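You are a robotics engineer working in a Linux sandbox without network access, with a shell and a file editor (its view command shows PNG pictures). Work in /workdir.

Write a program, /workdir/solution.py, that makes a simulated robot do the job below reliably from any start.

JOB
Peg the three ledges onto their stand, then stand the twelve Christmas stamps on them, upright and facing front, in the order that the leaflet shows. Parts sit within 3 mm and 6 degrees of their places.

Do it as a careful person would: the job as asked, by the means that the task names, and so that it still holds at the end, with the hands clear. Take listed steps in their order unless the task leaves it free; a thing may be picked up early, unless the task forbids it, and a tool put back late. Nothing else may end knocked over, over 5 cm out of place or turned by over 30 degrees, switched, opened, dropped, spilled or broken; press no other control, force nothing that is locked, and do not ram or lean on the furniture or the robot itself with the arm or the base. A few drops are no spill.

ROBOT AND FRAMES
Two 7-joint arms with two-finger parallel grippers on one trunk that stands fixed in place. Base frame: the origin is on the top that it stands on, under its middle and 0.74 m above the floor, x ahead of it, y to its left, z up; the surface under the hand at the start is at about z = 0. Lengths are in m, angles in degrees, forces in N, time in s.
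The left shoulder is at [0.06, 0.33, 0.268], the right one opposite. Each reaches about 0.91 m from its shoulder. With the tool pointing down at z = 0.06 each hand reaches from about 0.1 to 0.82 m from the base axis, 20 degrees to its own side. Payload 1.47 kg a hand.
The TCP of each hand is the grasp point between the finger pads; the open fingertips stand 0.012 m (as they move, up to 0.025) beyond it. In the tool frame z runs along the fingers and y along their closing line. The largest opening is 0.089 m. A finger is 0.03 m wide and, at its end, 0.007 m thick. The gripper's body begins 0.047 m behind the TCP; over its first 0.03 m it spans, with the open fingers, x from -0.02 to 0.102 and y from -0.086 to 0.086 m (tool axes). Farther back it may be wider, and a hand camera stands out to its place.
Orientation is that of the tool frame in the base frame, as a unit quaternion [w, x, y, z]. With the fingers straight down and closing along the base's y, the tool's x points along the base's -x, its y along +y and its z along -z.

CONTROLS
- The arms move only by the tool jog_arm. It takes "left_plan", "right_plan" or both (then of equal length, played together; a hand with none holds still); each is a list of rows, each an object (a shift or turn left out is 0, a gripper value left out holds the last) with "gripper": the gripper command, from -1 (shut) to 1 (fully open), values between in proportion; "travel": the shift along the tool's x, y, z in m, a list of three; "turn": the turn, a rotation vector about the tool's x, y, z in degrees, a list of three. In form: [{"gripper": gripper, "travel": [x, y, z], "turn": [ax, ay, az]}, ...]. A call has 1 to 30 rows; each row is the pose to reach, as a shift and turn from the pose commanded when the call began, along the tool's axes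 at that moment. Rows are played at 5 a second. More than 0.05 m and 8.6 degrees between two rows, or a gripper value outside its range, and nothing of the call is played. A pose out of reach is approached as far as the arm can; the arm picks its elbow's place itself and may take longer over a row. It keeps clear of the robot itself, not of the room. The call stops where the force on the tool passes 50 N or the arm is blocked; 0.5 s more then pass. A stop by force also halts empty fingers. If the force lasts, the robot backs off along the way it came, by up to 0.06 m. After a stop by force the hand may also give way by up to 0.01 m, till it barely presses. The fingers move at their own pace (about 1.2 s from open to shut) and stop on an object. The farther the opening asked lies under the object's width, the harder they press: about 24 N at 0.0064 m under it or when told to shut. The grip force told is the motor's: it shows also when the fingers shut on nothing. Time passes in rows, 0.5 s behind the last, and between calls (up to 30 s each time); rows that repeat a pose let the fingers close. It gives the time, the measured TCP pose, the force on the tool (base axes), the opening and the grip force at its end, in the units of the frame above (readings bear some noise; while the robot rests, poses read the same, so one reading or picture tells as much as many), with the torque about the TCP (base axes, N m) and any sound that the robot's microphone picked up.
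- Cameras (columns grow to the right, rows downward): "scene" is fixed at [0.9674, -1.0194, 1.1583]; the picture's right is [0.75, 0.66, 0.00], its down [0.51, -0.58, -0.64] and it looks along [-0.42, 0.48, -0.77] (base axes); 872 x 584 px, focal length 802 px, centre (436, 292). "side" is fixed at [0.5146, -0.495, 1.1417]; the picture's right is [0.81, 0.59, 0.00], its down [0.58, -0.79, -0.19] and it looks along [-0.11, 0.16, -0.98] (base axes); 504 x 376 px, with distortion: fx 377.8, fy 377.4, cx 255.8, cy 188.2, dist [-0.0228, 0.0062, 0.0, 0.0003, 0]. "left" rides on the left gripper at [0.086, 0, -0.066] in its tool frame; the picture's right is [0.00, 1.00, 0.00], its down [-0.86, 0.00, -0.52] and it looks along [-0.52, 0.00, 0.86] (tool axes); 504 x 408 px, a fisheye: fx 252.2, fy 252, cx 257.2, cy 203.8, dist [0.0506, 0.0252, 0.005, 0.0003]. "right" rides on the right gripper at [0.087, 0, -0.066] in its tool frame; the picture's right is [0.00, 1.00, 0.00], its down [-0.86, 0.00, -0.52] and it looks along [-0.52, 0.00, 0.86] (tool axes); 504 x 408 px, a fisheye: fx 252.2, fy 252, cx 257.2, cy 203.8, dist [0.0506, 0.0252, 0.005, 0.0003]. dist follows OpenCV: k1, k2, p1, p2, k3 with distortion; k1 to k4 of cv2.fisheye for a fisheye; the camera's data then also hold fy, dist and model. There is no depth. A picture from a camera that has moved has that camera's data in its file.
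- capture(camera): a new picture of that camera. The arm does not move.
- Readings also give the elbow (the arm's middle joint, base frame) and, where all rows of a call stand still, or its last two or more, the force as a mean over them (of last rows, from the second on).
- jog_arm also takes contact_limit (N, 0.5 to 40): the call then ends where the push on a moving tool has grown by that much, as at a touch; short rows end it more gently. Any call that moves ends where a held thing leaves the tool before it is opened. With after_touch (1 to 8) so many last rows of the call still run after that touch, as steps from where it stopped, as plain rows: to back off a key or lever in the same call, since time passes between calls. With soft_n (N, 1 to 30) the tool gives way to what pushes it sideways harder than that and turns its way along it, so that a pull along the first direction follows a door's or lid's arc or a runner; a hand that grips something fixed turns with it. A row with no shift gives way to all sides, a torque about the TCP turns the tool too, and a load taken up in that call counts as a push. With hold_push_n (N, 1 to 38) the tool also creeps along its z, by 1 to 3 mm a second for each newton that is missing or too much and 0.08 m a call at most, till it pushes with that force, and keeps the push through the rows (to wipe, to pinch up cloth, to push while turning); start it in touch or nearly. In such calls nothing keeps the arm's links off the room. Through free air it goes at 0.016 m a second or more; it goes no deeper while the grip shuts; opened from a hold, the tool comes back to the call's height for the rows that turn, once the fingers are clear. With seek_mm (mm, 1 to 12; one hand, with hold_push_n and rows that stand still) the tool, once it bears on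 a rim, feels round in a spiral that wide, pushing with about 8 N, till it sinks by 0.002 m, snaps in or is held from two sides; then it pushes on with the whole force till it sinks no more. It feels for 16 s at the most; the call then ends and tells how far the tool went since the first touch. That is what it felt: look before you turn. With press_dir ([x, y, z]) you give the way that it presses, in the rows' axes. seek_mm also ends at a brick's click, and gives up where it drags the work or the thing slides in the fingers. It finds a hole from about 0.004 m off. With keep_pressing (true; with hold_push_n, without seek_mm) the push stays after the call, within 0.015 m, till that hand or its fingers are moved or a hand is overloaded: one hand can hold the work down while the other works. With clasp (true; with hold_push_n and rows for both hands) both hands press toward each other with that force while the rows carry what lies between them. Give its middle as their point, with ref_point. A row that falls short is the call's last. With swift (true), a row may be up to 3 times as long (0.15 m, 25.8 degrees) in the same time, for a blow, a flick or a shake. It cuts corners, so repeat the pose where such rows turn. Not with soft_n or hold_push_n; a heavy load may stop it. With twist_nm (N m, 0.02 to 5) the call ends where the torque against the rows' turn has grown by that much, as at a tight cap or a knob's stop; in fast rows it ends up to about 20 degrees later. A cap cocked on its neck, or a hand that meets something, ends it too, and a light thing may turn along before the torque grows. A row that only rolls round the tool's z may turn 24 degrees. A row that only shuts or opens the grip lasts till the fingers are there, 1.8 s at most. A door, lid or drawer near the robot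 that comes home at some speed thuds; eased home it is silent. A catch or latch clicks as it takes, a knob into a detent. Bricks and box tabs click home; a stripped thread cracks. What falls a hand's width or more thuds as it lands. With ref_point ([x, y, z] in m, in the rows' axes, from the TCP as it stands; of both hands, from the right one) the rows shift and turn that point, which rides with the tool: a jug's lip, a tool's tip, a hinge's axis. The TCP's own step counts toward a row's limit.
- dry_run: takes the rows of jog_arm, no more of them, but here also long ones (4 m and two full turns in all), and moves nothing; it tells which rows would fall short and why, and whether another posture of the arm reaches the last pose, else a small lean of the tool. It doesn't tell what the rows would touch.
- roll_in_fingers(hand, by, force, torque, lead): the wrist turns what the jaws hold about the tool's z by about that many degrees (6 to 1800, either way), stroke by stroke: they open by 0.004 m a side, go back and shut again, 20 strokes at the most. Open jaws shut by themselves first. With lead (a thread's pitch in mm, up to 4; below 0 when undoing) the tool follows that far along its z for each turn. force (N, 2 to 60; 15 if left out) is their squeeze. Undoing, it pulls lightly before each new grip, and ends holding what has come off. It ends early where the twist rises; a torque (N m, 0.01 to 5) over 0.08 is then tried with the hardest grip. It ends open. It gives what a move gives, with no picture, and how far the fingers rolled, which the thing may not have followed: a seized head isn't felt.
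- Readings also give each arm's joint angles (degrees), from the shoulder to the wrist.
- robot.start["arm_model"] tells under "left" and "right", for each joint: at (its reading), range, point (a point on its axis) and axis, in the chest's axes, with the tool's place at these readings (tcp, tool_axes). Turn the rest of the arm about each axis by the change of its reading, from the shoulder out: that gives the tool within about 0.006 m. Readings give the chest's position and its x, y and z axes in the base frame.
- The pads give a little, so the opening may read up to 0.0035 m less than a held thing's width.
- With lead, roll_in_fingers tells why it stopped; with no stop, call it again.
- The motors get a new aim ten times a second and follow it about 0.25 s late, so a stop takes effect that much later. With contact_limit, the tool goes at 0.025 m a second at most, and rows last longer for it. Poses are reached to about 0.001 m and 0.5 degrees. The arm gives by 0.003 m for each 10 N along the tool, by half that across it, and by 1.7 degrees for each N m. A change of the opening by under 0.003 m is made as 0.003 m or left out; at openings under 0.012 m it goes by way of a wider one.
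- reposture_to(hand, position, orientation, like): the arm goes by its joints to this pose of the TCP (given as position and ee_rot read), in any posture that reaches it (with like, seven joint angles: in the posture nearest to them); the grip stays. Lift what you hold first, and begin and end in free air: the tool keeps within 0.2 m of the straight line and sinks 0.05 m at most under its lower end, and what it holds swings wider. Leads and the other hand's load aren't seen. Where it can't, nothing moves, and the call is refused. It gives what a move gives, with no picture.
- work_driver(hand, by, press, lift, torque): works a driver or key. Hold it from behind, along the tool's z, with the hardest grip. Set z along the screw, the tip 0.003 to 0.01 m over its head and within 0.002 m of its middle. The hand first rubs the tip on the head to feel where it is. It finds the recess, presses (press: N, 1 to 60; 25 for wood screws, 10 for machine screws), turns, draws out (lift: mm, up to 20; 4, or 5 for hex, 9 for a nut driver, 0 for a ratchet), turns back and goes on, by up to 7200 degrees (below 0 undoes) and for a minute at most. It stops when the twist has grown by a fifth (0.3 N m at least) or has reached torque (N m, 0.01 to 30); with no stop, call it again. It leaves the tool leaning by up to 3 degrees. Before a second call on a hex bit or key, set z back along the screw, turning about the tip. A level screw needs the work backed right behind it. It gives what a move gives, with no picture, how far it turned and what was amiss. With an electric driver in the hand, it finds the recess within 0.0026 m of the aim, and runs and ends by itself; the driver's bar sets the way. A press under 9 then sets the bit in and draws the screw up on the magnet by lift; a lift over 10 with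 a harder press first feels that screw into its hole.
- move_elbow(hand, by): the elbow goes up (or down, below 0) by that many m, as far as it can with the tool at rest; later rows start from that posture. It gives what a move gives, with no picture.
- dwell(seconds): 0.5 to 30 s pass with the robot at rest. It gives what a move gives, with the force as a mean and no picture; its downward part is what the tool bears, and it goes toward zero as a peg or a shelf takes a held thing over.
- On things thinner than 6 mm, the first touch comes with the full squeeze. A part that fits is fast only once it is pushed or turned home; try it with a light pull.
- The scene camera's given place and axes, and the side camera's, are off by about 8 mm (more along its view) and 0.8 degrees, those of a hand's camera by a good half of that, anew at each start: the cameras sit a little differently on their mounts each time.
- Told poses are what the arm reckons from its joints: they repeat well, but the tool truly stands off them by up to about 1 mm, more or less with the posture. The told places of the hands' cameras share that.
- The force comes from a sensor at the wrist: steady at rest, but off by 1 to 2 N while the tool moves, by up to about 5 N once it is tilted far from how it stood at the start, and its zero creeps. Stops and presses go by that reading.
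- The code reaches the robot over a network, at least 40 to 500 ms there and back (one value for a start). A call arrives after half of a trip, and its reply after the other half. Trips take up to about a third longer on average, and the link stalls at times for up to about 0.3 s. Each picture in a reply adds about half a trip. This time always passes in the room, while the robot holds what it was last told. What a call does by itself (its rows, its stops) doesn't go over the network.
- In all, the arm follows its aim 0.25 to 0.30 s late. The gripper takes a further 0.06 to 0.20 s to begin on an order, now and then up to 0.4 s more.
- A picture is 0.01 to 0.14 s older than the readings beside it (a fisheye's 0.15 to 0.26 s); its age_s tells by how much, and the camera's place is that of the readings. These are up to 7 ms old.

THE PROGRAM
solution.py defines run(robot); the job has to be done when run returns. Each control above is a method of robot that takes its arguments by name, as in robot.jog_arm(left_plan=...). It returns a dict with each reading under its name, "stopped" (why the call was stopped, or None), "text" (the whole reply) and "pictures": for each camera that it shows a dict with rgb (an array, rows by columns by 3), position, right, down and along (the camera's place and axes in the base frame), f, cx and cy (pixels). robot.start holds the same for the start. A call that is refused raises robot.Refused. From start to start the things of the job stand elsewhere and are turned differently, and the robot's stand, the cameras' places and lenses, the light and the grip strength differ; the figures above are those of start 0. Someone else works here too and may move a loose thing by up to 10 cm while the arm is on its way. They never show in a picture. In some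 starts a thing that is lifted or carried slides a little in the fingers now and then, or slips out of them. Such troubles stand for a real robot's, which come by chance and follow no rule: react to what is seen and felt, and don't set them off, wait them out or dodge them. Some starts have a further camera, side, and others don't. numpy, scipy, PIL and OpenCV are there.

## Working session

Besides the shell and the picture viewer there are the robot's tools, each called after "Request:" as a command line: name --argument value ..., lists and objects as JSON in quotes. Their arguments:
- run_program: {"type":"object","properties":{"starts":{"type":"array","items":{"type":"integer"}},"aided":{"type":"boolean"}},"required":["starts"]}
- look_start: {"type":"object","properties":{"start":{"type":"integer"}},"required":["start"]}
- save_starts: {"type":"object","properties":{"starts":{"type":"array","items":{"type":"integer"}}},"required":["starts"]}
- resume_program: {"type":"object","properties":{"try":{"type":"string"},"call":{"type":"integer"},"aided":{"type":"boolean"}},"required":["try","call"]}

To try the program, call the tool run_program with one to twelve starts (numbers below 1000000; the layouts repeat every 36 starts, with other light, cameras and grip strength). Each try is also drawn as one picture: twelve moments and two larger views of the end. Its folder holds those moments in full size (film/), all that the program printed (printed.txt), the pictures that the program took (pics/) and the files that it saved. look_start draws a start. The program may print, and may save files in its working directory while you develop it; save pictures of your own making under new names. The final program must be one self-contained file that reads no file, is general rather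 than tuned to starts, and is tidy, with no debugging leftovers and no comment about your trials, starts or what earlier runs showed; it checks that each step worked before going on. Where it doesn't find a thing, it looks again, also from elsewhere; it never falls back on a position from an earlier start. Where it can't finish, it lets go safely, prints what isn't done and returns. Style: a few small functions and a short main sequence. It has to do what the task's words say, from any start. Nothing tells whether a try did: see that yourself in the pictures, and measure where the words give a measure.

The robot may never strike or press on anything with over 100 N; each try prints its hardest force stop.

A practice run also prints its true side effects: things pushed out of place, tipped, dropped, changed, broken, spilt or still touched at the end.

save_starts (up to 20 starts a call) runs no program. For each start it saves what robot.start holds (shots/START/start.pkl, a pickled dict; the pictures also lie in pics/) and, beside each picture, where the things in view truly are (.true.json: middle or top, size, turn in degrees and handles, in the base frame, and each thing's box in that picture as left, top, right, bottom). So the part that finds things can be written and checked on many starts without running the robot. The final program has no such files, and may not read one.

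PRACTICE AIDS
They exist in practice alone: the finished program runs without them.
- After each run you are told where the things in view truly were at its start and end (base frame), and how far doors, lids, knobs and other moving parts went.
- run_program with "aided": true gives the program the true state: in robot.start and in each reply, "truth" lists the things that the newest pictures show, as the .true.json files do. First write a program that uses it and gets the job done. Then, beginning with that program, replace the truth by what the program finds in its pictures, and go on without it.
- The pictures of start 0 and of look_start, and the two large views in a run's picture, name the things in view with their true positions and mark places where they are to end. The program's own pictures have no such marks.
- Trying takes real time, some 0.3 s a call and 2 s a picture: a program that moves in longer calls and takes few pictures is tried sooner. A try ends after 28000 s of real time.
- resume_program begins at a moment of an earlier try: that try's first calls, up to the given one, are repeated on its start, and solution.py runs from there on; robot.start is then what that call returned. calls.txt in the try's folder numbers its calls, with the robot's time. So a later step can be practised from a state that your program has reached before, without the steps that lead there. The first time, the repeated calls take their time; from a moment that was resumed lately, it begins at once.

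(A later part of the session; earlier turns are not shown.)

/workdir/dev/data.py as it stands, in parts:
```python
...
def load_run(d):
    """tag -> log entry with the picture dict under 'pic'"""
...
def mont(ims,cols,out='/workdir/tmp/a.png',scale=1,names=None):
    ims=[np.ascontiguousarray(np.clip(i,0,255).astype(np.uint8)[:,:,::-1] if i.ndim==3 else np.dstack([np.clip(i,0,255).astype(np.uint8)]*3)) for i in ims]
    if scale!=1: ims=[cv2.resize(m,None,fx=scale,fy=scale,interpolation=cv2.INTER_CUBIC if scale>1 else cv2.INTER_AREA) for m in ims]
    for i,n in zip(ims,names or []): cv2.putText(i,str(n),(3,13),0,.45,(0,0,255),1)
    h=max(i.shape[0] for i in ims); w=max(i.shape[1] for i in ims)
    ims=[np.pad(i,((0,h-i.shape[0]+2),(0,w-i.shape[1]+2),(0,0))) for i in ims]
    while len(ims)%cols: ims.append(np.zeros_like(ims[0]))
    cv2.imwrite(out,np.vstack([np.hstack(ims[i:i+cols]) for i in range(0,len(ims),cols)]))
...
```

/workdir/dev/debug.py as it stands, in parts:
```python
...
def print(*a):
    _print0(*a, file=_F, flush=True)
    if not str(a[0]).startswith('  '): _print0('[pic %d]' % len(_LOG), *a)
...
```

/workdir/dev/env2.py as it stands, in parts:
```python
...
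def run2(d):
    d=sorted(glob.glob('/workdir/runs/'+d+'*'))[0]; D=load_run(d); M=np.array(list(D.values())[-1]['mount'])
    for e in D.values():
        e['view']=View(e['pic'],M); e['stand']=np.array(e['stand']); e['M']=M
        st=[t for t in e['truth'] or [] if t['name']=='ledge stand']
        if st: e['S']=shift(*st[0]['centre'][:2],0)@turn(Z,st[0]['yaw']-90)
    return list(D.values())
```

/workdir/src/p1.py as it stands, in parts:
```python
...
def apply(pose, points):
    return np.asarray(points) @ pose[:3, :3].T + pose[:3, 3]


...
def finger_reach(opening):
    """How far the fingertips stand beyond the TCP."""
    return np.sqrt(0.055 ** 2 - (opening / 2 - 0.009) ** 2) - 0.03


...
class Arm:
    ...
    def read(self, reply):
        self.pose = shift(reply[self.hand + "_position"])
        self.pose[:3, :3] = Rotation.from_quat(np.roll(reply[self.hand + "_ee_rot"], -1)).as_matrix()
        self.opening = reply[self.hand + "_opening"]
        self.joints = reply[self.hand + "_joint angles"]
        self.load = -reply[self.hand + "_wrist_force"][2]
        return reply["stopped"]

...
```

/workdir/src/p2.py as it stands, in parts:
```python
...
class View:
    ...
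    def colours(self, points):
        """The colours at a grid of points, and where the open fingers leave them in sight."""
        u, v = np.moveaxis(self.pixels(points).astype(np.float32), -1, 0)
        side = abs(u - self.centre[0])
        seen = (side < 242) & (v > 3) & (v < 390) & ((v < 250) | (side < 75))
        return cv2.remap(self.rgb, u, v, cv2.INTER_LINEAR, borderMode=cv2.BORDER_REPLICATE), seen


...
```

Request:
run_program --starts '[2,5,8,11,14,17]' --aided true

```text
start 2: the program ran to its end; ended at 1846 s after 946 calls; force stops 0; side effects: none; picture: runs/020_start2/film.png
truly, at the start (base frame, m): ledge stand middle [0.327, -0.265, 0.07], turned 90.0 degrees; stamp ledge middle [0.588, -0.269, 0.015], turned 90.0 degrees; stamp ledge middle [0.522, -0.265, 0.015], turned 90.0 degrees; stamp ledge middle [0.456, -0.261, 0.015], turned 90.0 degrees; sled stamp middle [0.363, -0.527, 0.023], turned 84.0 degrees; robin stamp middle [0.537, 0.083, 0.023], turned 91.0 degrees; drum stamp middle [0.45, -0.527, 0.023], turned 91.0 degrees; bow stamp middle [0.537, -0.613, 0.023], turned 96.0 degrees; cocoa stamp middle [0.45, -0.613, 0.023], turned 91.0 degrees; wool hat stamp middle [0.363, 0.083, 0.023], turned 92.0 degrees; pudding stamp middle [0.537, -0.527, 0.023], turned 96.0 degrees; skate stamp middle [0.537, -0.003, 0.023], turned 95.0 degrees; snowman stamp middle [0.45, 0.083, 0.023], turned 84.0 degrees; candy cane stamp middle [0.45, -0.003, 0.023], turned 96.0 degrees; cottage stamp middle [0.363, -0.613, 0.023], turned 91.0 degrees; lantern stamp middle [0.363, -0.003, 0.023], turned 90.0 degrees
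truly, at the end (base frame, m): ledge stand middle [0.327, -0.265, 0.07], turned 90.0 degrees; stamp ledge middle [0.328, -0.265, 0.08], turned 90.0 degrees; stamp ledge middle [0.382, -0.265, 0.035], turned 90.0 degrees; stamp ledge middle [0.275, -0.265, 0.125], turned 90.0 degrees; sled stamp middle [0.383, -0.372, 0.058], turned 90.0 degrees; robin stamp middle [0.383, -0.301, 0.06], turned 90.0 degrees; drum stamp middle [0.384, -0.23, 0.059], turned 90.0 degrees; bow stamp middle [0.383, -0.159, 0.06], turned 90.0 degrees; cocoa stamp middle [0.329, -0.372, 0.107], turned 90.0 degrees; wool hat stamp middle [0.329, -0.301, 0.107], turned 90.0 degrees; pudding stamp middle [0.329, -0.23, 0.106], turned 90.0 degrees; skate stamp middle [0.329, -0.158, 0.108], turned 90.0 degrees; snowman stamp middle [0.276, -0.372, 0.156], turned 90.0 degrees; candy cane stamp middle [0.276, -0.301, 0.155], turned 90.0 degrees; cottage stamp middle [0.275, -0.23, 0.154], turned 90.0 degrees; lantern stamp middle [0.276, -0.159, 0.156], turned 90.0 degrees
[pic 32] stand_stamp stamp 1 of row 1: INJ z87
[pic 43] at [127. 276.  47.] 90 est 1
[pic 54] stand_stamp stamp 2 of row 1: INJ z85
[pic 60] at [149. 141.  19.] 90 est 0
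[pic 76] stand_stamp stamp 4 of row 1: INJ z90
[pic 87] at [ 22. 258.  23.] 90 est 0
[pic 94] stand_stamp stamp 1 of row 2: INJ z85
[pic 103] at [ 148. -226.   33.] 90 est 54
[pic 119] stand_stamp stamp 3 of row 2: INJ z90
[pic 128] at [ 198. -266.   23.] 90 est 0
[pic 135] stand_stamp stamp 4 of row 2: INJ z151
[pic 154] at [131. 105.  19.] 90 est 180
[pic 174] stand_stamp stamp 2 of row 3: INJ z87
[pic 185] at [137. 234.  31.] 131 est 42
[pic 197] stand_stamp stamp 3 of row 3: INJ z90
[pic 211] at [117.  38.  19.] 90 est 180
[pic 232] END cpu 467.336435697

start 5: the program ran to its end; ended at 1544 s after 724 calls; force stops 0; side effects: none; picture: runs/020_start5/film.png
truly, at the start (base frame, m): ledge stand middle [0.277, -0.315, 0.07], turned 90.0 degrees; stamp ledge middle [0.538, -0.319, 0.015], turned 90.0 degrees; stamp ledge middle [0.472, -0.315, 0.015], turned 90.0 degrees; stamp ledge middle [0.406, -0.311, 0.015], turned 90.0 degrees; sled stamp middle [0.313, -0.577, 0.023], turned 84.0 degrees; robin stamp middle [0.487, 0.033, 0.023], turned 91.0 degrees; drum stamp middle [0.4, -0.577, 0.023], turned 91.0 degrees; bow stamp middle [0.487, -0.663, 0.023], turned 96.0 degrees; cocoa stamp middle [0.4, -0.663, 0.023], turned 91.0 degrees; wool hat stamp middle [0.313, 0.033, 0.023], turned 92.0 degrees; pudding stamp middle [0.487, -0.577, 0.023], turned 96.0 degrees; skate stamp middle [0.487, -0.053, 0.023], turned 95.0 degrees; snowman stamp middle [0.4, 0.033, 0.023], turned 84.0 degrees; candy cane stamp middle [0.4, -0.053, 0.023], turned 96.0 degrees; cottage stamp middle [0.313, -0.663, 0.023], turned 91.0 degrees; lantern stamp middle [0.313, -0.053, 0.023], turned 90.0 degrees
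truly, at the end (base frame, m): ledge stand middle [0.285, -0.344, 0.07], turned 90.0 degrees; stamp ledge middle [0.286, -0.344, 0.08], turned 90.0 degrees; stamp ledge middle [0.34, -0.344, 0.035], turned 90.0 degrees; stamp ledge middle [0.232, -0.344, 0.125], turned 90.0 degrees; sled stamp middle [0.313, -0.577, 0.023], turned 84.0 degrees; robin stamp middle [0.462, 0.113, 0.023], turned 94.0 degrees; drum stamp middle [0.4, -0.577, 0.023], turned 91.0 degrees; bow stamp middle [0.487, -0.663, 0.023], turned 96.0 degrees; cocoa stamp middle [0.494, -0.33, 0.029], turned -179.0 degrees; wool hat stamp middle [0.288, 0.102, 0.023], turned 96.0 degrees; pudding stamp middle [0.487, -0.577, 0.023], turned 96.0 degrees; skate stamp middle [0.467, 0.027, 0.023], turned 98.0 degrees; snowman stamp middle [0.126, -0.428, 0.012], turned 2.0 degrees; candy cane stamp middle [0.233, -0.38, 0.155], turned 90.0 degrees; cottage stamp middle [0.233, -0.308, 0.154], turned 90.0 degrees; lantern stamp middle [0.233, -0.237, 0.156], turned 90.0 degrees
[pic 36] stand_stamp stamp 1 of row 1: INJ z85
[pic 42] at [150. 154.  19.] 90 est 0
[pic 54] stand_stamp stamp 2 of row 1: INJ z179
[pic 65] at [126. 291.  24.] 90 est 35
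[pic 81] stand_stamp stamp 4 of row 1: INJ z86
[pic 92] at [ 54. 283.  19.] 90 est 0
[pic 103] stand_stamp stamp 1 of row 2: INJ z152
[pic 117] at [ 144. -135.   19.] 90 est 180
[pic 141] stand_stamp stamp 1 of row 2: it does not come to lie flat and free
[pic 154] at [207.  15.  29.] 90 est 90
[pic 178] stand_stamp stamp 1 of row 2: it does not come to lie flat and free
[pic 179] FAILED 4 [208.  14.  29.] -179.0 90
[pic 179] END cpu 484.46832842500004

start 8: the program ran to its end; ended at 1979 s after 756 calls; force stops 0; side effects: none; picture: runs/020_start8/film.png
truly, at the start (base frame, m): ledge stand middle [0.277, -0.315, 0.07], turned 90.0 degrees; stamp ledge middle [0.538, -0.319, 0.015], turned 90.0 degrees; stamp ledge middle [0.472, -0.315, 0.015], turned 90.0 degrees; stamp ledge middle [0.406, -0.311, 0.015], turned 90.0 degrees; sled stamp middle [0.313, -0.577, 0.023], turned 84.0 degrees; robin stamp middle [0.487, 0.033, 0.023], turned 91.0 degrees; drum stamp middle [0.4, -0.577, 0.023], turned 91.0 degrees; bow stamp middle [0.487, -0.663, 0.023], turned 96.0 degrees; cocoa stamp middle [0.4, -0.663, 0.023], turned 91.0 degrees; wool hat stamp middle [0.313, 0.033, 0.023], turned 92.0 degrees; pudding stamp middle [0.487, -0.577, 0.023], turned 96.0 degrees; skate stamp middle [0.487, -0.053, 0.023], turned 95.0 degrees; snowman stamp middle [0.4, 0.033, 0.023], turned 84.0 degrees; candy cane stamp middle [0.4, -0.053, 0.023], turned 96.0 degrees; cottage stamp middle [0.313, -0.663, 0.023], turned 91.0 degrees; lantern stamp middle [0.313, -0.053, 0.023], turned 90.0 degrees
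truly, at the end (base frame, m): ledge stand middle [0.277, -0.315, 0.07], turned 90.0 degrees; stamp ledge middle [0.278, -0.315, 0.08], turned 90.0 degrees; stamp ledge middle [0.332, -0.315, 0.035], turned 90.0 degrees; stamp ledge middle [0.223, -0.315, 0.125], turned 90.0 degrees; sled stamp middle [0.313, -0.577, 0.023], turned 84.0 degrees; robin stamp middle [0.487, 0.033, 0.023], turned 91.0 degrees; drum stamp middle [0.4, -0.577, 0.023], turned 91.0 degrees; bow stamp middle [0.487, -0.663, 0.023], turned 96.0 degrees; cocoa stamp middle [0.278, -0.421, 0.107], turned 90.0 degrees; wool hat stamp middle [0.278, -0.351, 0.107], turned 90.0 degrees; pudding stamp middle [0.278, -0.279, 0.106], turned 90.0 degrees; skate stamp middle [0.48, -0.34, 0.03], turned 10.0 degrees; snowman stamp middle [0.224, -0.421, 0.156], turned 90.0 degrees; candy cane stamp middle [0.224, -0.351, 0.155], turned 90.0 degrees; cottage stamp middle [0.224, -0.279, 0.154], turned 90.0 degrees; lantern stamp middle [0.225, -0.208, 0.156], turned 90.0 degrees
[pic 31] stand_stamp stamp 1 of row 1: INJ z86
[pic 37] at [148. -89.  19.] 90 est 0
[pic 58] stand_stamp stamp 4 of row 1: INJ z90
[pic 66] at [ 20. 256.  23.] 90 est 0
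[pic 73] stand_stamp stamp 1 of row 2: INJ z134
[pic 79] at [ 102. -108.   19.] 90 est 0
[pic 95] stand_stamp stamp 3 of row 2: INJ z110
[pic 101] at [148.  35.  19.] 90 est 0
[pic 112] stand_stamp stamp 4 of row 2: INJ z151
[pic 126] at [130. 105.  19.] 90 est 180
[pic 164] at [203. -24.  30.] 90 est None
[pic 164] stand_stamp stamp 4 of row 2: it was not found
[pic 196] at [203. -24.  30.] 90 est None
[pic 196] stand_stamp stamp 4 of row 2: it was not found
[pic 197] FAILED 7 [203. -24.  30.] 10.0 90
[pic 197] END cpu 494.682721271

start 11: the program ran to its end; ended at 1406 s after 714 calls; force stops 0; side effects: none; picture: runs/020_start11/film.png
truly, at the start (base frame, m): ledge stand middle [0.327, -0.265, 0.07], turned 90.0 degrees; stamp ledge middle [0.588, -0.269, 0.015], turned 90.0 degrees; stamp ledge middle [0.522, -0.265, 0.015], turned 90.0 degrees; stamp ledge middle [0.456, -0.261, 0.015], turned 90.0 degrees; sled stamp middle [0.363, -0.527, 0.023], turned 84.0 degrees; robin stamp middle [0.537, 0.083, 0.023], turned 91.0 degrees; drum stamp middle [0.45, -0.527, 0.023], turned 91.0 degrees; bow stamp middle [0.537, -0.613, 0.023], turned 96.0 degrees; cocoa stamp middle [0.45, -0.613, 0.023], turned 91.0 degrees; wool hat stamp middle [0.363, 0.083, 0.023], turned 92.0 degrees; pudding stamp middle [0.537, -0.527, 0.023], turned 96.0 degrees; skate stamp middle [0.537, -0.003, 0.023], turned 95.0 degrees; snowman stamp middle [0.45, 0.083, 0.023], turned 84.0 degrees; candy cane stamp middle [0.45, -0.003, 0.023], turned 96.0 degrees; cottage stamp middle [0.363, -0.613, 0.023], turned 91.0 degrees; lantern stamp middle [0.363, -0.003, 0.023], turned 90.0 degrees
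truly, at the end (base frame, m): ledge stand middle [0.327, -0.265, 0.07], turned 90.0 degrees; stamp ledge middle [0.328, -0.265, 0.08], turned 90.0 degrees; stamp ledge middle [0.382, -0.265, 0.035], turned 90.0 degrees; stamp ledge middle [0.274, -0.265, 0.125], turned 90.0 degrees; sled stamp middle [0.382, -0.371, 0.058], turned 90.0 degrees; robin stamp middle [0.382, -0.3, 0.06], turned 90.0 degrees; drum stamp middle [0.383, -0.229, 0.059], turned 90.0 degrees; bow stamp middle [0.383, -0.158, 0.06], turned 90.0 degrees; cocoa stamp middle [0.328, -0.371, 0.107], turned 90.0 degrees; wool hat stamp middle [0.328, -0.3, 0.107], turned 90.0 degrees; pudding stamp middle [0.329, -0.229, 0.106], turned 90.0 degrees; skate stamp middle [0.329, -0.158, 0.108], turned 90.0 degrees; snowman stamp middle [0.275, -0.371, 0.156], turned 90.0 degrees; candy cane stamp middle [0.275, -0.3, 0.155], turned 90.0 degrees; cottage stamp middle [0.275, -0.229, 0.154], turned 90.0 degrees; lantern stamp middle [0.275, -0.158, 0.156], turned 90.0 degrees
[pic 31] stand_stamp stamp 1 of row 1: INJ z85
[pic 37] at [151. -53.  19.] 90 est 0
[pic 58] stand_stamp stamp 4 of row 1: INJ z84
[pic 64] at [149. 121.  19.] 90 est 0
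[pic 75] stand_stamp stamp 1 of row 2: INJ z85
[pic 86] at [ 151. -184.   29.] 90 est 44
[pic 101] stand_stamp stamp 3 of row 2: it has moved
[pic 110] at [ 220. -291.   23.] 90 est 0
[pic 116] stand_stamp stamp 3 of row 2: INJ z118
[pic 122] at [123.  39.  19.] 90 est 0
[pic 143] stand_stamp stamp 2 of row 3: INJ z95
[pic 149] at [142. -35.  19.] 90 est 0
[pic 168] END cpu 218.31645698900002

start 14: the program ran to its end; ended at 766 s after 336 calls; force stops 0; side effects: none; picture: runs/020_start14/film.png
truly, at the start (base frame, m): ledge stand middle [0.277, -0.315, 0.07], turned 90.0 degrees; stamp ledge middle [0.538, -0.319, 0.015], turned 90.0 degrees; stamp ledge middle [0.472, -0.315, 0.015], turned 90.0 degrees; stamp ledge middle [0.406, -0.311, 0.015], turned 90.0 degrees; sled stamp middle [0.313, -0.577, 0.023], turned 84.0 degrees; robin stamp middle [0.487, 0.033, 0.023], turned 91.0 degrees; drum stamp middle [0.4, -0.577, 0.023], turned 91.0 degrees; bow stamp middle [0.487, -0.663, 0.023], turned 96.0 degrees; cocoa stamp middle [0.4, -0.663, 0.023], turned 91.0 degrees; wool hat stamp middle [0.313, 0.033, 0.023], turned 92.0 degrees; pudding stamp middle [0.487, -0.577, 0.023], turned 96.0 degrees; skate stamp middle [0.487, -0.053, 0.023], turned 95.0 degrees; snowman stamp middle [0.4, 0.033, 0.023], turned 84.0 degrees; candy cane stamp middle [0.4, -0.053, 0.023], turned 96.0 degrees; cottage stamp middle [0.313, -0.663, 0.023], turned 91.0 degrees; lantern stamp middle [0.313, -0.053, 0.023], turned 90.0 degrees
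truly, at the end (base frame, m): ledge stand middle [0.277, -0.315, 0.07], turned 90.0 degrees; stamp ledge middle [0.278, -0.315, 0.08], turned 90.0 degrees; stamp ledge middle [0.332, -0.316, 0.035], turned 90.0 degrees; stamp ledge middle [0.224, -0.316, 0.125], turned 90.0 degrees; sled stamp middle [0.313, -0.577, 0.023], turned 84.0 degrees; robin stamp middle [0.487, 0.033, 0.023], turned 91.0 degrees; drum stamp middle [0.4, -0.577, 0.023], turned 91.0 degrees; bow stamp middle [0.487, -0.663, 0.023], turned 96.0 degrees; cocoa stamp middle [0.4, -0.663, 0.023], turned 91.0 degrees; wool hat stamp middle [0.313, 0.033, 0.023], turned 92.0 degrees; pudding stamp middle [0.487, -0.577, 0.023], turned 96.0 degrees; skate stamp middle [0.487, -0.053, 0.023], turned 95.0 degrees; snowman stamp middle [0.224, -0.422, 0.156], turned 89.0 degrees; candy cane stamp middle [0.284, -0.425, 0.099], turned -114.0 degrees; cottage stamp middle [0.313, -0.663, 0.023], turned 91.0 degrees; lantern stamp middle [0.313, -0.053, 0.023], turned 90.0 degrees
[pic 31] stand_stamp stamp 1 of row 1: INJ z90
[pic 42] at [110. 348.  23.] 90 est 0
[pic 49] stand_stamp stamp 2 of row 1: INJ z196
[pic 69] at [   7. -109.   99.] 90 est None
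[pic 69] stand_stamp stamp 2 of row 1: it was not found
[pic 93] at [   7. -109.   99.] 90 est None
[pic 93] stand_stamp stamp 2 of row 1: it was not found
[pic 94] FAILED 1 [   7. -109.   99.] -114.0 90
[pic 94] END cpu 303.548917459

start 17: the program ran to its end; ended at 602 s after 277 calls; force stops 0; side effects: none; picture: runs/020_start17/film.png
truly, at the start (base frame, m): ledge stand middle [0.277, -0.315, 0.07], turned 90.0 degrees; stamp ledge middle [0.538, -0.319, 0.015], turned 90.0 degrees; stamp ledge middle [0.472, -0.315, 0.015], turned 90.0 degrees; stamp ledge middle [0.406, -0.311, 0.015], turned 90.0 degrees; sled stamp middle [0.313, -0.577, 0.023], turned 84.0 degrees; robin stamp middle [0.487, 0.033, 0.023], turned 91.0 degrees; drum stamp middle [0.4, -0.577, 0.023], turned 91.0 degrees; bow stamp middle [0.487, -0.663, 0.023], turned 96.0 degrees; cocoa stamp middle [0.4, -0.663, 0.023], turned 91.0 degrees; wool hat stamp middle [0.313, 0.033, 0.023], turned 92.0 degrees; pudding stamp middle [0.487, -0.577, 0.023], turned 96.0 degrees; skate stamp middle [0.487, -0.053, 0.023], turned 95.0 degrees; snowman stamp middle [0.4, 0.033, 0.023], turned 84.0 degrees; candy cane stamp middle [0.4, -0.053, 0.023], turned 96.0 degrees; cottage stamp middle [0.313, -0.663, 0.023], turned 91.0 degrees; lantern stamp middle [0.313, -0.053, 0.023], turned 90.0 degrees
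truly, at the end (base frame, m): ledge stand middle [0.277, -0.315, 0.07], turned 90.0 degrees; stamp ledge middle [0.279, -0.315, 0.08], turned 90.0 degrees; stamp ledge middle [0.332, -0.316, 0.035], turned 90.0 degrees; stamp ledge middle [0.225, -0.315, 0.125], turned 90.0 degrees; sled stamp middle [0.313, -0.577, 0.023], turned 84.0 degrees; robin stamp middle [0.487, 0.033, 0.023], turned 91.0 degrees; drum stamp middle [0.4, -0.577, 0.023], turned 91.0 degrees; bow stamp middle [0.487, -0.663, 0.023], turned 96.0 degrees; cocoa stamp middle [0.4, -0.663, 0.023], turned 91.0 degrees; wool hat stamp middle [0.313, 0.033, 0.023], turned 92.0 degrees; pudding stamp middle [0.487, -0.577, 0.023], turned 96.0 degrees; skate stamp middle [0.487, -0.053, 0.023], turned 95.0 degrees; snowman stamp middle [0.226, -0.423, 0.156], turned 90.0 degrees; candy cane stamp middle [0.4, -0.066, 0.023], turned 97.0 degrees; cottage stamp middle [0.313, -0.663, 0.023], turned 91.0 degrees; lantern stamp middle [0.313, -0.053, 0.023], turned 90.0 degrees
[pic 31] stand_stamp stamp 1 of row 1: INJ z88
[pic 39] at [104. 350.  23.] 90 est 0
[pic 40] stand_stamp stamp 1 of row 1: it has moved
[pic 48] at [101. 320.  23.] 90 est 0
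[pic 54] stand_stamp stamp 2 of row 1: it has moved
[pic 62] at [123. 250.  23.] 90 est 0
[pic 63] stand_stamp stamp 2 of row 1: the fingers met something on their way down
[pic 71] at [123. 250.  23.] 90 est 0
[pic 72] stand_stamp stamp 2 of row 1: the fingers met something on their way down
[pic 73] FAILED 1 [123. 250.  23.] 97.0 90
[pic 73] END cpu 202.485093639
```

```bash
cd /workdir && grep -n "SPOT\|MOVE\|^at\|^stand_stamp\|TRUTH" runs/020_start5/dbg.txt | cut -c1-170 | tail -42; echo; grep -n "SPOT\|MOVE\|^at\|^stand_stamp" runs/020_start8/dbg.txt | cut -c1-170 | tail -32 | head -18
```

```text
726:    SPOT stamp 1 of row 2 5 like 0.34 tilt 110 err [-6.74 21.06 12.57] point err [1.88 0.64 3.  ]
727:at [ 144. -135.   19.] 90 est 180
728:    MOVE stamp 1 of row 2 tilt 155 lean 100 True
745:    TRUTH cocoa stamp [0.432, -0.481, 0.019] -> [0.498, -0.329, 0.029] -179.0 90
749:    SPOT stamp 1 of row 2 2 like 0.58 tilt 59 err [ 7.54 28.04 10.05] point err [-2.65 -0.66  1.26]
753:    SPOT stamp 1 of row 2 3 like 0.58 tilt 59 err [ 7.54 28.04 10.05] point err [-2.65 -0.66  1.26]
757:    SPOT stamp 1 of row 2 4 like 0.96 tilt 90 err [-0.25 -0.61  0.4 ] point err [-2.65 -0.66  1.26]
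758:    MOVE stamp 1 of row 2 tilt 110 lean 90 True
775:    TRUTH cocoa stamp [0.498, -0.329, 0.029] -> [0.493, -0.329, 0.029] -179.0 90
779:    SPOT stamp 1 of row 2 2 like 0.53 tilt 77 err [ 0.01 13.17  2.12] point err [ 2.56 -0.66 -0.85]
783:    SPOT stamp 1 of row 2 3 like 0.53 tilt 77 err [ 0.01 13.17  2.12] point err [ 2.56 -0.66 -0.85]
787:    SPOT stamp 1 of row 2 4 like 0.96 tilt 90 err [ 0.12 -0.82 -0.25] point err [ 2.56 -0.66 -0.85]
788:    MOVE stamp 1 of row 2 tilt 110 lean 90 True
808:    SPOT stamp 1 of row 2 2 like 0.40 tilt 73 err [  6.52  -8.68 -29.47] point err [ 2.56 -0.66 -0.85]
812:    SPOT stamp 1 of row 2 3 like 0.40 tilt 87 err [ 28.35 -28.93  23.55] point err [ 2.56 -0.66 -0.85]
816:    SPOT stamp 1 of row 2 4 like 0.95 tilt 90 err [ 0.29 -0.59 -0.03] point err [ 2.56 -0.66 -0.85]
817:    MOVE stamp 1 of row 2 tilt 110 lean 90 True
837:    SPOT stamp 1 of row 2 2 like 0.53 tilt 77 err [ 0.67 13.5   2.22] point err [ 2.56 -0.66 -0.85]
841:    SPOT stamp 1 of row 2 3 like 0.53 tilt 77 err [ 0.67 13.5   2.22] point err [ 2.56 -0.66 -0.85]
845:    SPOT stamp 1 of row 2 4 like 0.96 tilt 90 err [ 0.12 -0.2   0.59] point err [ 2.56 -0.66 -0.85]
846:stand_stamp stamp 1 of row 2: it does not come to lie flat and free
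904:    SPOT stamp 1 of row 2 2 like 0.37 tilt 14 err [-25.54  -9.83  12.14] point err [-3.06 -1.05 -7.  ]
908:    SPOT stamp 1 of row 2 3 like 0.35 tilt 15 err [-25.56 -11.58   9.36] point err [-3.06 -1.05 -7.  ]
912:    SPOT stamp 1 of row 2 4 like 0.96 tilt 90 err [ 0.9  -1.09 -0.91] point err [-3.06 -1.05 -7.  ]
913:at [207.  15.  29.] 90 est 90
914:    MOVE stamp 1 of row 2 tilt 110 lean 90 True
934:    SPOT stamp 1 of row 2 2 like 0.57 tilt 62 err [10.01 30.34 14.17] point err [ 2.56 -0.66 -0.85]
938:    SPOT stamp 1 of row 2 3 like 0.57 tilt 62 err [10.01 30.34 14.17] point err [ 2.56 -0.66 -0.85]
942:    SPOT stamp 1 of row 2 4 like 0.96 tilt 90 err [ 0.28 -0.88  0.  ] point err [ 2.56 -0.66 -0.85]
943:    MOVE stamp 1 of row 2 tilt 110 lean 90 True
963:    SPOT stamp 1 of row 2 2 like 0.44 tilt 82 err [-21.83 -15.4  -40.34] point err [ 2.56 -0.66 -0.85]
967:    SPOT stamp 1 of row 2 3 like 0.35 tilt 96 err [-21.31   6.37 -18.72] point err [ 2.56 -0.66 -0.85]
971:    SPOT stamp 1 of row 2 4 like 0.96 tilt 90 err [ 0.08 -0.25  0.57] point err [ 2.56 -0.66 -0.85]
972:    MOVE stamp 1 of row 2 tilt 110 lean 90 True
992:    SPOT stamp 1 of row 2 2 like 0.41 tilt 79 err [-22.52 -16.2  -42.12] point err [ 1.56 -0.66 -0.85]
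996:    SPOT stamp 1 of row 2 3 like 0.35 tilt 93 err [-19.02   1.54 -13.63] point err [ 1.56 -0.66 -0.85]
1000:    SPOT stamp 1 of row 2 4 like 0.96 tilt 90 err [ 0.21 -0.65  0.26] point err [ 1.56 -0.66 -0.85]
1001:    MOVE stamp 1 of row 2 tilt 110 lean 90 True
1021:    SPOT stamp 1 of row 2 2 like 0.51 tilt 77 err [-0.12 13.31  1.07] point err [ 1.56  0.34 -0.85]
1025:    SPOT stamp 1 of row 2 3 like 0.51 tilt 77 err [-0.12 13.31  1.07] point err [ 1.56  0.34 -0.85]
1029:    SPOT stamp 1 of row 2 4 like 0.96 tilt 90 err [-0.51 -0.08  0.91] point err [ 1.56  0.34 -0.85]
1030:stand_stamp stamp 1 of row 2: it does not come to lie flat and free

858:    SPOT stamp 4 of row 2 4 like 0.50 tilt 84 err [-197.49 -129.21   62.11] point err [-174.12 -144.82   60.  ]
865:    SPOT stamp 4 of row 2 2 like 0.51 tilt 97 err [-212.94  172.04   38.24] point err [-180.61  182.04   64.  ]
869:    SPOT stamp 4 of row 2 3 like 0.51 tilt 97 err [-212.94  172.04   38.24] point err [-180.61  182.04   64.  ]
874:    SPOT stamp 4 of row 2 4 like 0.51 tilt 97 err [-212.94  172.04   38.24] point err [-180.61  182.04   64.  ]
882:    SPOT stamp 4 of row 2 2 like 0.38 tilt 64 err [-189.68  213.18   69.45] point err [-222.08  189.     68.  ]
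889:    SPOT stamp 4 of row 2 2 like 0.46 tilt 26 err [-231.09 -279.13   12.82] point err [-244.08 -331.98   -8.  ]
893:    SPOT stamp 4 of row 2 3 like 0.42 tilt 36 err [-226.8  -283.45   14.31] point err [-244.08 -331.98   -8.  ]
897:    SPOT stamp 4 of row 2 4 like 0.52 tilt 93 err [-269.93 -327.19  -16.43] point err [-244.08 -331.98   -8.  ]
904:    SPOT stamp 4 of row 2 2 like 0.46 tilt 39 err [-226.36  460.17   35.65] point err [-255.7   427.57   -8.  ]
908:    SPOT stamp 4 of row 2 3 like 0.43 tilt 66 err [-229.92  413.59   13.82] point err [-255.7   427.57   -8.  ]
912:    SPOT stamp 4 of row 2 4 like 0.33 tilt 1 err [-241.85  388.62   -6.81] point err [-255.7   427.57   -8.  ]
913:at [203. -24.  30.] 90 est None
914:stand_stamp stamp 4 of row 2: it was not found
966:    SPOT stamp 4 of row 2 2 like 0.54 tilt 73 err [-18.09 -17.07 -25.2 ] point err [-4.98 -2.15 -8.  ]
970:    SPOT stamp 4 of row 2 3 like 0.54 tilt 73 err [-18.09 -17.07 -25.2 ] point err [-4.98 -2.15 -8.  ]
974:    SPOT stamp 4 of row 2 4 like 0.54 tilt 89 err [ 6.74 -5.3  -9.6 ] point err [-4.98 -2.15 -8.  ]
978:    SPOT stamp 4 of row 2 5 like 0.54 tilt 89 err [ 6.74 -5.3  -9.6 ] point err [-4.98 -2.15 -8.  ]
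985:    SPOT stamp 4 of row 2 2 like 0.47 tilt 74 err [-203.29 -136.59   46.79] point err [-177.09 -144.96   60.  ]
```

```bash
cd /workdir && grep -n "SPOT\|MOVE\|^at\|^stand_stamp\|TRUTH" runs/020_start14/dbg.txt | cut -c1-170 | tail -26 | head -14; echo; grep -n "^at\|^stand_stamp\|TRUTH\|find_tray\|take" runs/020_start17/dbg.txt | cut -c1-190 | tail -24
```

```text
197:stand_stamp stamp 1 of row 1: INJ z90
204:    TRUTH snowman stamp [0.4, 0.032, 0.023] -> [0.388, 0.032, 0.023] 75.0 90
269:    SPOT stamp 1 of row 1 2 like 0.98 tilt 0 err [ 0.41 -0.72  0.3 ] point err [ 0.2  -0.83  0.  ]
270:at [110. 348.  23.] 90 est 0
299:    TRUTH snowman stamp [0.224, -0.421, 0.17] -> [0.224, -0.422, 0.156] 89.0 0
318:stand_stamp stamp 2 of row 1: INJ z196
325:    TRUTH candy cane stamp [0.4, -0.054, 0.023] -> [0.284, -0.425, 0.099] -114.0 90
386:    SPOT stamp 2 of row 1 2 like 0.44 tilt 49 err [ -57.77  272.87 -125.36] point err [ 30.27 273.99 -41.  ]
390:    SPOT stamp 2 of row 1 3 like 0.45 tilt 95 err [  3.87 265.97 -13.95] point err [ 30.27 273.99 -41.  ]
397:    SPOT stamp 2 of row 1 2 like 0.48 tilt 49 err [ 55.15 -64.87 -40.1 ] point err [ 29.51 -43.99 -49.  ]
404:    SPOT stamp 2 of row 1 2 like 0.46 tilt 64 err [58.24 -3.98 35.53] point err [ 20.67 -14.49  -5.  ]
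408:    SPOT stamp 2 of row 1 3 like 0.47 tilt 74 err [-17.37  10.08 -38.8 ] point err [ 20.67 -14.49  -5.  ]
418:    SPOT stamp 2 of row 1 2 like 0.37 tilt 36 err [-19.17 187.11  54.12] point err [-53.09 203.45  43.  ]
419:at [   7. -109.   99.] 90 est None

198:stand_stamp stamp 1 of row 1: INJ z88
205:    TRUTH snowman stamp [0.4, 0.034, 0.023] -> [0.381, 0.034, 0.023] 89.0 90
225:    search find_tray [-1.63  7.47  1.  ] score 1.53
245:at [104. 350.  23.] 90 est 0
249:    TRUTH snowman stamp [0.381, 0.034, 0.023] -> [0.378, 0.004, 0.023] 91.0 90
251:stand_stamp stamp 1 of row 1: it has moved
277:    search find_tray [-1.63  7.47  1.  ] score 1.52
297:at [101. 320.  23.] 90 est 0
303:  (183 t=397 jog_ stand_stamp/pick_stamp/take/feel/go/call) [370.1   3.6  47.5] F[-0.6, -0.6, -0.7] o=0.0517 q[ 56  14   2 141 -94  37 142] TOUCH 
304:  (184 t=399 jog_ stand_stamp/pick_stamp/take/feel/go/call) [369.6   3.4  40.7] F[-0.6, -0.7, -0.7] o=0.0517 q[ 57  15   2 141 -95  37 144]  
305:  (185 t=401 jog_ stand_stamp/pick_stamp/take/grip/go/call) [369.6   3.4  40.7] F[-0.4, -0.4, -0.3] o=0.0441 q[ 57  15   2 141 -95  37 144]  
307:    TRUTH candy cane stamp [0.4, -0.053, 0.023] -> [0.4, -0.066, 0.023] 97.0 90
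328:    TRUTH snowman stamp [0.226, -0.423, 0.171] -> [0.226, -0.423, 0.156] 90.0 0
336:stand_stamp stamp 2 of row 1: it has moved
362:    search find_tray [-1.63  7.47  1.  ] score 1.50
380:at [123. 250.  23.] 90 est 0
386:  (237 t=511 jog_ stand_stamp/pick_stamp/take/feel/go/call) [390.4 -66.6  47.7] F[-1.4, -0.4, 0.3] o=0.0548 q[  48    7   -2  149 -116   30  150] TOUCH 
387:  (238 t=512 jog_ stand_stamp/pick_stamp/take/feel/go/call) [390.4 -66.6  47.7] F[-1.4, -0.3, 0.2] o=0.0548 q[  48    7   -2  149 -116   30  150] TOUCH 
388:stand_stamp stamp 2 of row 1: the fingers met something on their way down
414:    search find_tray [-1.66  8.97  1.  ] score 1.49
432:at [123. 250.  23.] 90 est 0
438:  (270 t=590 jog_ stand_stamp/pick_stamp/take/feel/go/call) [390.6 -67.   47.9] F[-1.6, -0.1, 0.4] o=0.0548 q[  48    7   -2  149 -117   29  150] TOUCH 
439:  (271 t=591 jog_ stand_stamp/pick_stamp/take/feel/go/call) [390.7 -67.   47.9] F[-1.6, -0.2, 0.4] o=0.0548 q[  48    7   -2  149 -117   29  150] TOUCH 
440:stand_stamp stamp 2 of row 1: the fingers met something on their way down
```

```bash
cd /workdir && cat > dev/show.py <<'EOF'
import sys; A=sys.argv[1:]
exec(open('/workdir/dev/env2.py').read())
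ims=[];names=[]
for a in A[2:]:
    d,ks=a.split(':'); L=run2(d) if os.path.exists('/workdir/runs/'+d) is False else None
    D=list(load_run('/workdir/runs/'+d).values())
    for k in ks.split(','):
        ims.append(D[int(k)]['pic']['rgb']); names.append('%s.%s %s'%(d[9:],k,D[int(k)]['who'].split('/')[-2:][0]))
mont(ims,int(A[0]),scale=float(A[1]),names=names)
EOF
sed -i "s/; L=run2(d) if os.path.exists('\/workdir\/runs\/'+d) is False else None//" dev/show.py
grep -n "pic 11[7-9]\|pic 12[0-9]" runs/020_start5/dbg.txt | cut -c1-120 | head -8; sed -n '728,757p' runs/020_start5/dbg.txt | grep "swing\|repo" | cut -c1-200; python dev/show.py 6 0.6 020_start5:117,118,119,120,121,122 020_start8:126,127,128,129,130,131 020_start14:49,55,56,62,63,64 020_start17:39,48,49,53,62,71
```

```text
731:  [pic 117 call 479] stand_stamp/make_ready/bring_out/pick_stamp/look
735:  [pic 118 call 483] stand_stamp/make_ready/bring_out/pick_stamp/look
744:  [pic 119 call 492] stand_stamp/make_ready/bring_out/examine/look
748:  [pic 120 call 495] stand_stamp/make_ready/bring_out/examine/look
752:  [pic 121 call 498] stand_stamp/make_ready/bring_out/examine/look
756:  [pic 122 call 501] stand_stamp/make_ready/bring_out/examine/look
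761:  [pic 123 call 504] stand_stamp/make_ready/bring_out/pick_stamp/look
765:  [pic 124 call 508] stand_stamp/make_ready/bring_out/pick_stamp/look
  (477 t=980 repo stand_stamp/make_ready/bring_out/pick_stamp/travel/swing) [ 440.6 -472.3  112. ] F[0.1, 0.0, 0.7] o=0.0887 q[-11   7   1 129 -25  60 -44]  
  (485 t=994 repo stand_stamp/make_ready/bring_out/travel/swing) [ 514.6 -330.1  113.8] F[0.5, -0.5, 0.5] o=0.0448 q[ -16   58   28   60  -14  121 -168]  
  (490 t=1005 repo stand_stamp/make_ready/bring_out/examine/look/travel/swing) [ 525.5 -329.7  124.3] F[-0.1, 0.2, 0.3] o=0.0547 q[  2  14  -2 116   1  60   0]  
  (493 t=1009 repo stand_stamp/make_ready/bring_out/examine/look/travel/swing) [ 505.6 -301.7  123.3] F[-0.1, 0.3, 0.4] o=0.0887 q[  2   7   5 126 -12  52 -55]  
  (496 t=1016 repo stand_stamp/make_ready/bring_out/examine/look/travel/swing) [ 505.2 -358.   123.9] F[-0.3, 0.5, 0.5] o=0.0887 q[ -1   7  -6 127  12  52  55]  
  (499 t=1027 repo stand_stamp/make_ready/bring_out/examine/look/travel/swing) [ 472.8 -310.7  123.2] F[-0.6, 0.5, 0.4] o=0.0887 q[   5   -6    0  144  -12   35 -126]  
```

View /workdir/tmp/a.png

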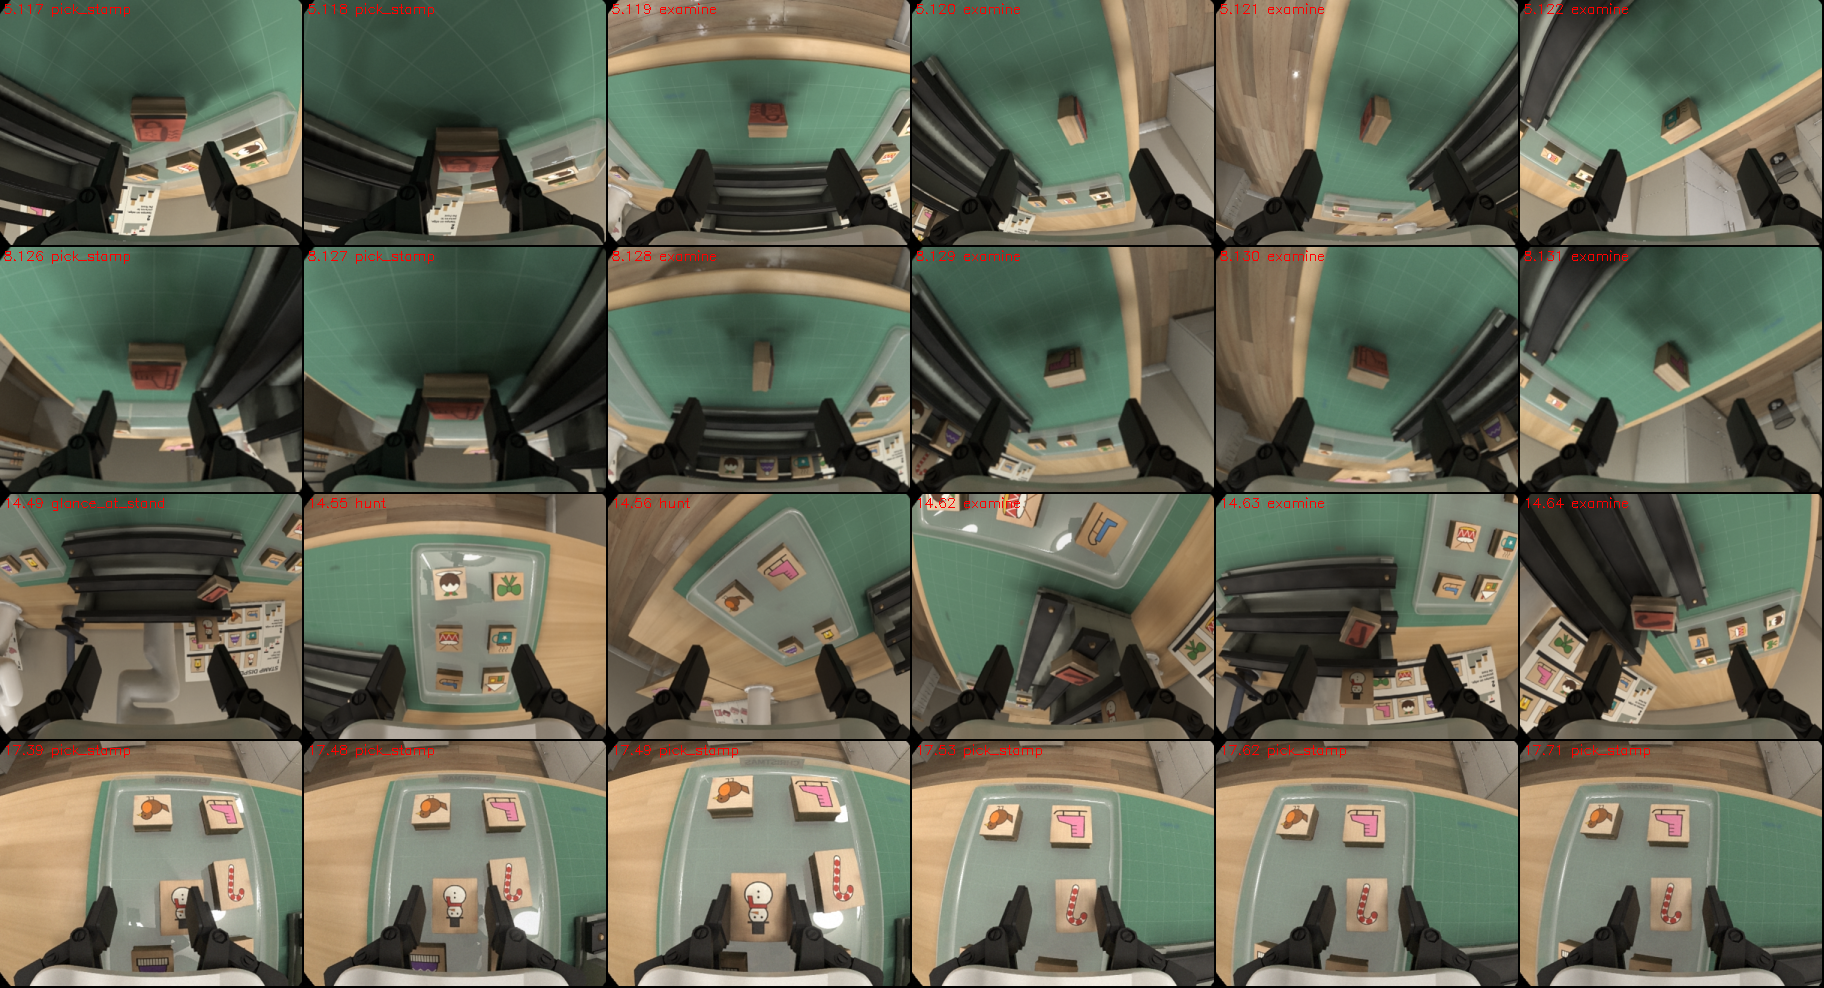

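```bash
cd /workdir && sed -n '381,388p;298,306p' runs/020_start17/dbg.txt | cut -c1-220; grep -n "^23[5-8]\|^ *23[5-8]" runs/020_start17/calls.txt | cut -c1-300; grep -h "take/feel" runs/020_*/dbg.txt runs/016_*/dbg.txt | grep TOUCH | cut -c1-200 | head -20; python dev/show.py 3 1 020_start17:49,50,71; ls runs/020_start17/film
```

```text
  (179 t=392 repo stand_stamp/pick_stamp/travel/swing) [369.4   3.3 110.2] F[-0.6, -0.4, -0.7] o=0.0884 q[ 61   2  -3 144 -82  37 128]  
  (180 t=394 jog_ stand_stamp/pick_stamp/go/call) [369.1   3.2  70.1] F[-0.6, -0.5, -0.7] o=0.0517 q[ 61   9  -3 142 -90  36 138]  
  [pic 048 call 181] stand_stamp/pick_stamp/look
    seek stamp 1 of row 1 like 0.97 [0.17 0.26 0.   0.   0.   0.19] err [ 0.5  -0.3   0.    0.    0.   -0.28]
  (182 t=395 jog_ stand_stamp/pick_stamp/go/call) [369.6   3.5  64.6] F[-0.5, -0.4, -0.6] o=0.0517 q[ 61  10  -3 142 -90  36 139]  
  (183 t=397 jog_ stand_stamp/pick_stamp/take/feel/go/call) [370.1   3.6  47.5] F[-0.6, -0.6, -0.7] o=0.0517 q[ 56  14   2 141 -94  37 142] TOUCH 
  (184 t=399 jog_ stand_stamp/pick_stamp/take/feel/go/call) [369.6   3.4  40.7] F[-0.6, -0.7, -0.7] o=0.0517 q[ 57  15   2 141 -95  37 144]  
  (185 t=401 jog_ stand_stamp/pick_stamp/take/grip/go/call) [369.6   3.4  40.7] F[-0.4, -0.4, -0.3] o=0.0441 q[ 57  15   2 141 -95  37 144]  
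  [pic 049 call 186] stand_stamp/pick_stamp/look
  (233 t=506 repo stand_stamp/pick_stamp/travel/swing) [389.9 -67.2 109.9] F[-1.1, -0.5, -0.4] o=0.0888 q[  48   -6   -4  153 -102   27  131]  
  (234 t=507 jog_ stand_stamp/pick_stamp/go/call) [390.5 -67.5  69.9] F[-0.9, -0.4, -0.4] o=0.0548 q[  48    2   -3  151 -112   28  144]  
  [pic 062 call 235] stand_stamp/pick_stamp/look
    seek stamp 2 of row 1 like 0.98 [ 0.26 -0.09  0.    0.    0.    0.1 ] err [ 0.66 -0.02  0.    0.    0.   -0.47]
  (236 t=508 jog_ stand_stamp/pick_stamp/go/call) [390.5 -67.3  65.5] F[-1.0, -0.4, -0.4] o=0.0548 q[  48    3   -3  150 -113   29  145]  
  (237 t=511 jog_ stand_stamp/pick_stamp/take/feel/go/call) [390.4 -66.6  47.7] F[-1.4, -0.4, 0.3] o=0.0548 q[  48    7   -2  149 -116   30  150] TOUCH 
  (238 t=512 jog_ stand_stamp/pick_stamp/take/feel/go/call) [390.4 -66.6  47.7] F[-1.4, -0.3, 0.2] o=0.0548 q[  48    7   -2  149 -116   30  150] TOUCH 
stand_stamp stamp 2 of row 1: the fingers met something on their way down
235:235 507.5 s capture
236:236 508.4 s jog_arm
237:237 511.1 s jog_arm
238:238 512.2 s jog_arm
  (183 t=397 jog_ stand_stamp/pick_stamp/take/feel/go/call) [370.1   3.6  47.5] F[-0.6, -0.6, -0.7] o=0.0517 q[ 56  14   2 141 -94  37 142] TOUCH 
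  (237 t=511 jog_ stand_stamp/pick_stamp/take/feel/go/call) [390.4 -66.6  47.7] F[-1.4, -0.4, 0.3] o=0.0548 q[  48    7   -2  149 -116   30  150] TOUCH 
  (238 t=512 jog_ stand_stamp/pick_stamp/take/feel/go/call) [390.4 -66.6  47.7] F[-1.4, -0.3, 0.2] o=0.0548 q[  48    7   -2  149 -116   30  150] TOUCH 
  (270 t=590 jog_ stand_stamp/pick_stamp/take/feel/go/call) [390.6 -67.   47.9] F[-1.6, -0.1, 0.4] o=0.0548 q[  48    7   -2  149 -117   29  150] TOUCH 
  (271 t=591 jog_ stand_stamp/pick_stamp/take/feel/go/call) [390.7 -67.   47.9] F[-1.6, -0.2, 0.4] o=0.0548 q[  48    7   -2  149 -117   29  150] TOUCH 
00_0s.png
01_25s.png
02_75s.png
03_93s.png
04_120s.png
05_152s.png
06_200s.png
07_249s.png
08_335s.png
09_401s.png
10_499s.png
11_602s.png
```

View /workdir/tmp/a.png

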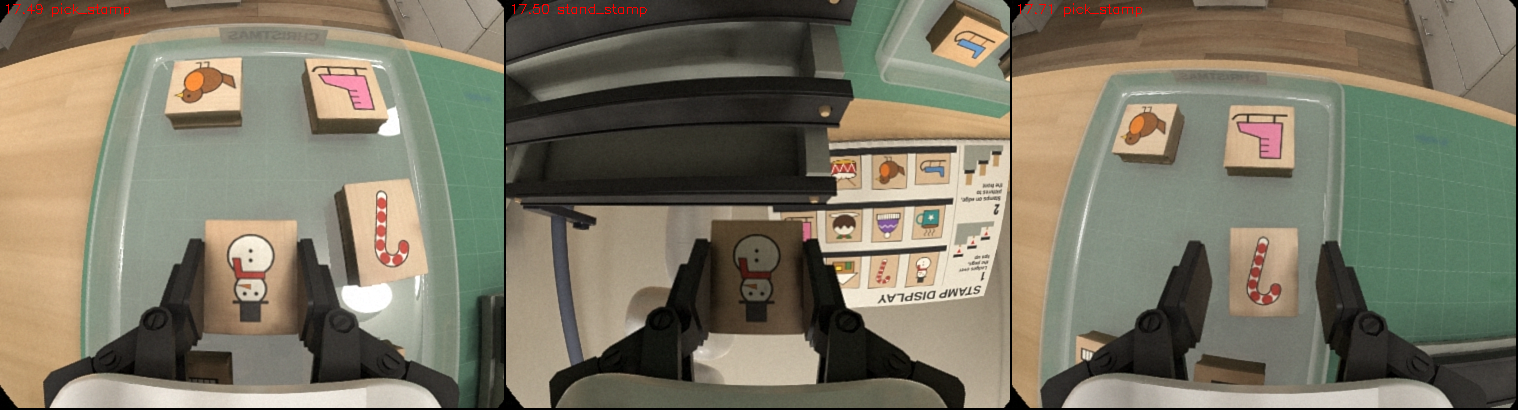

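```bash
cd /workdir && cat > dev/t8.py <<'EOF'
exec(open('/workdir/dev/env2.py').read())
L=run2('020_start17'); ims=[]
for k,x in ((71,0.015),(55,0.015),(50,0.015)):
    e=L[k]; v=e['view']; o=e['opening']; tip=finger_reach(o); print(k,o,tip)
    ys=np.arange(-0.01,0.05,0.0001); zs=np.arange(0.008,-0.075,-0.0001)
    P=np.stack(np.broadcast_arrays(x,o/2+ys[None,:],tip+zs[:,None]),-1)
    im=v.colours(apply(e['pose'],P))[0]; im=(255*(im/255)**0.5).astype(np.uint8).copy()
    for y in range(0,50,10): cv2.line(im,(100+y*10,0),(100+y*10,830),(255,0,0),1)
    for z in range(0,80,10): cv2.line(im,(0,80+z*10),(600,80+z*10),(255,255,0),1)
    ims.append(im)
mont(ims,3,scale=0.9)
EOF
python dev/t8.py
```

```text
71 0.0548 0.02183087882720107
55 0.0888 0.012093229859444145
50 0.0441 0.0234293692644785
```

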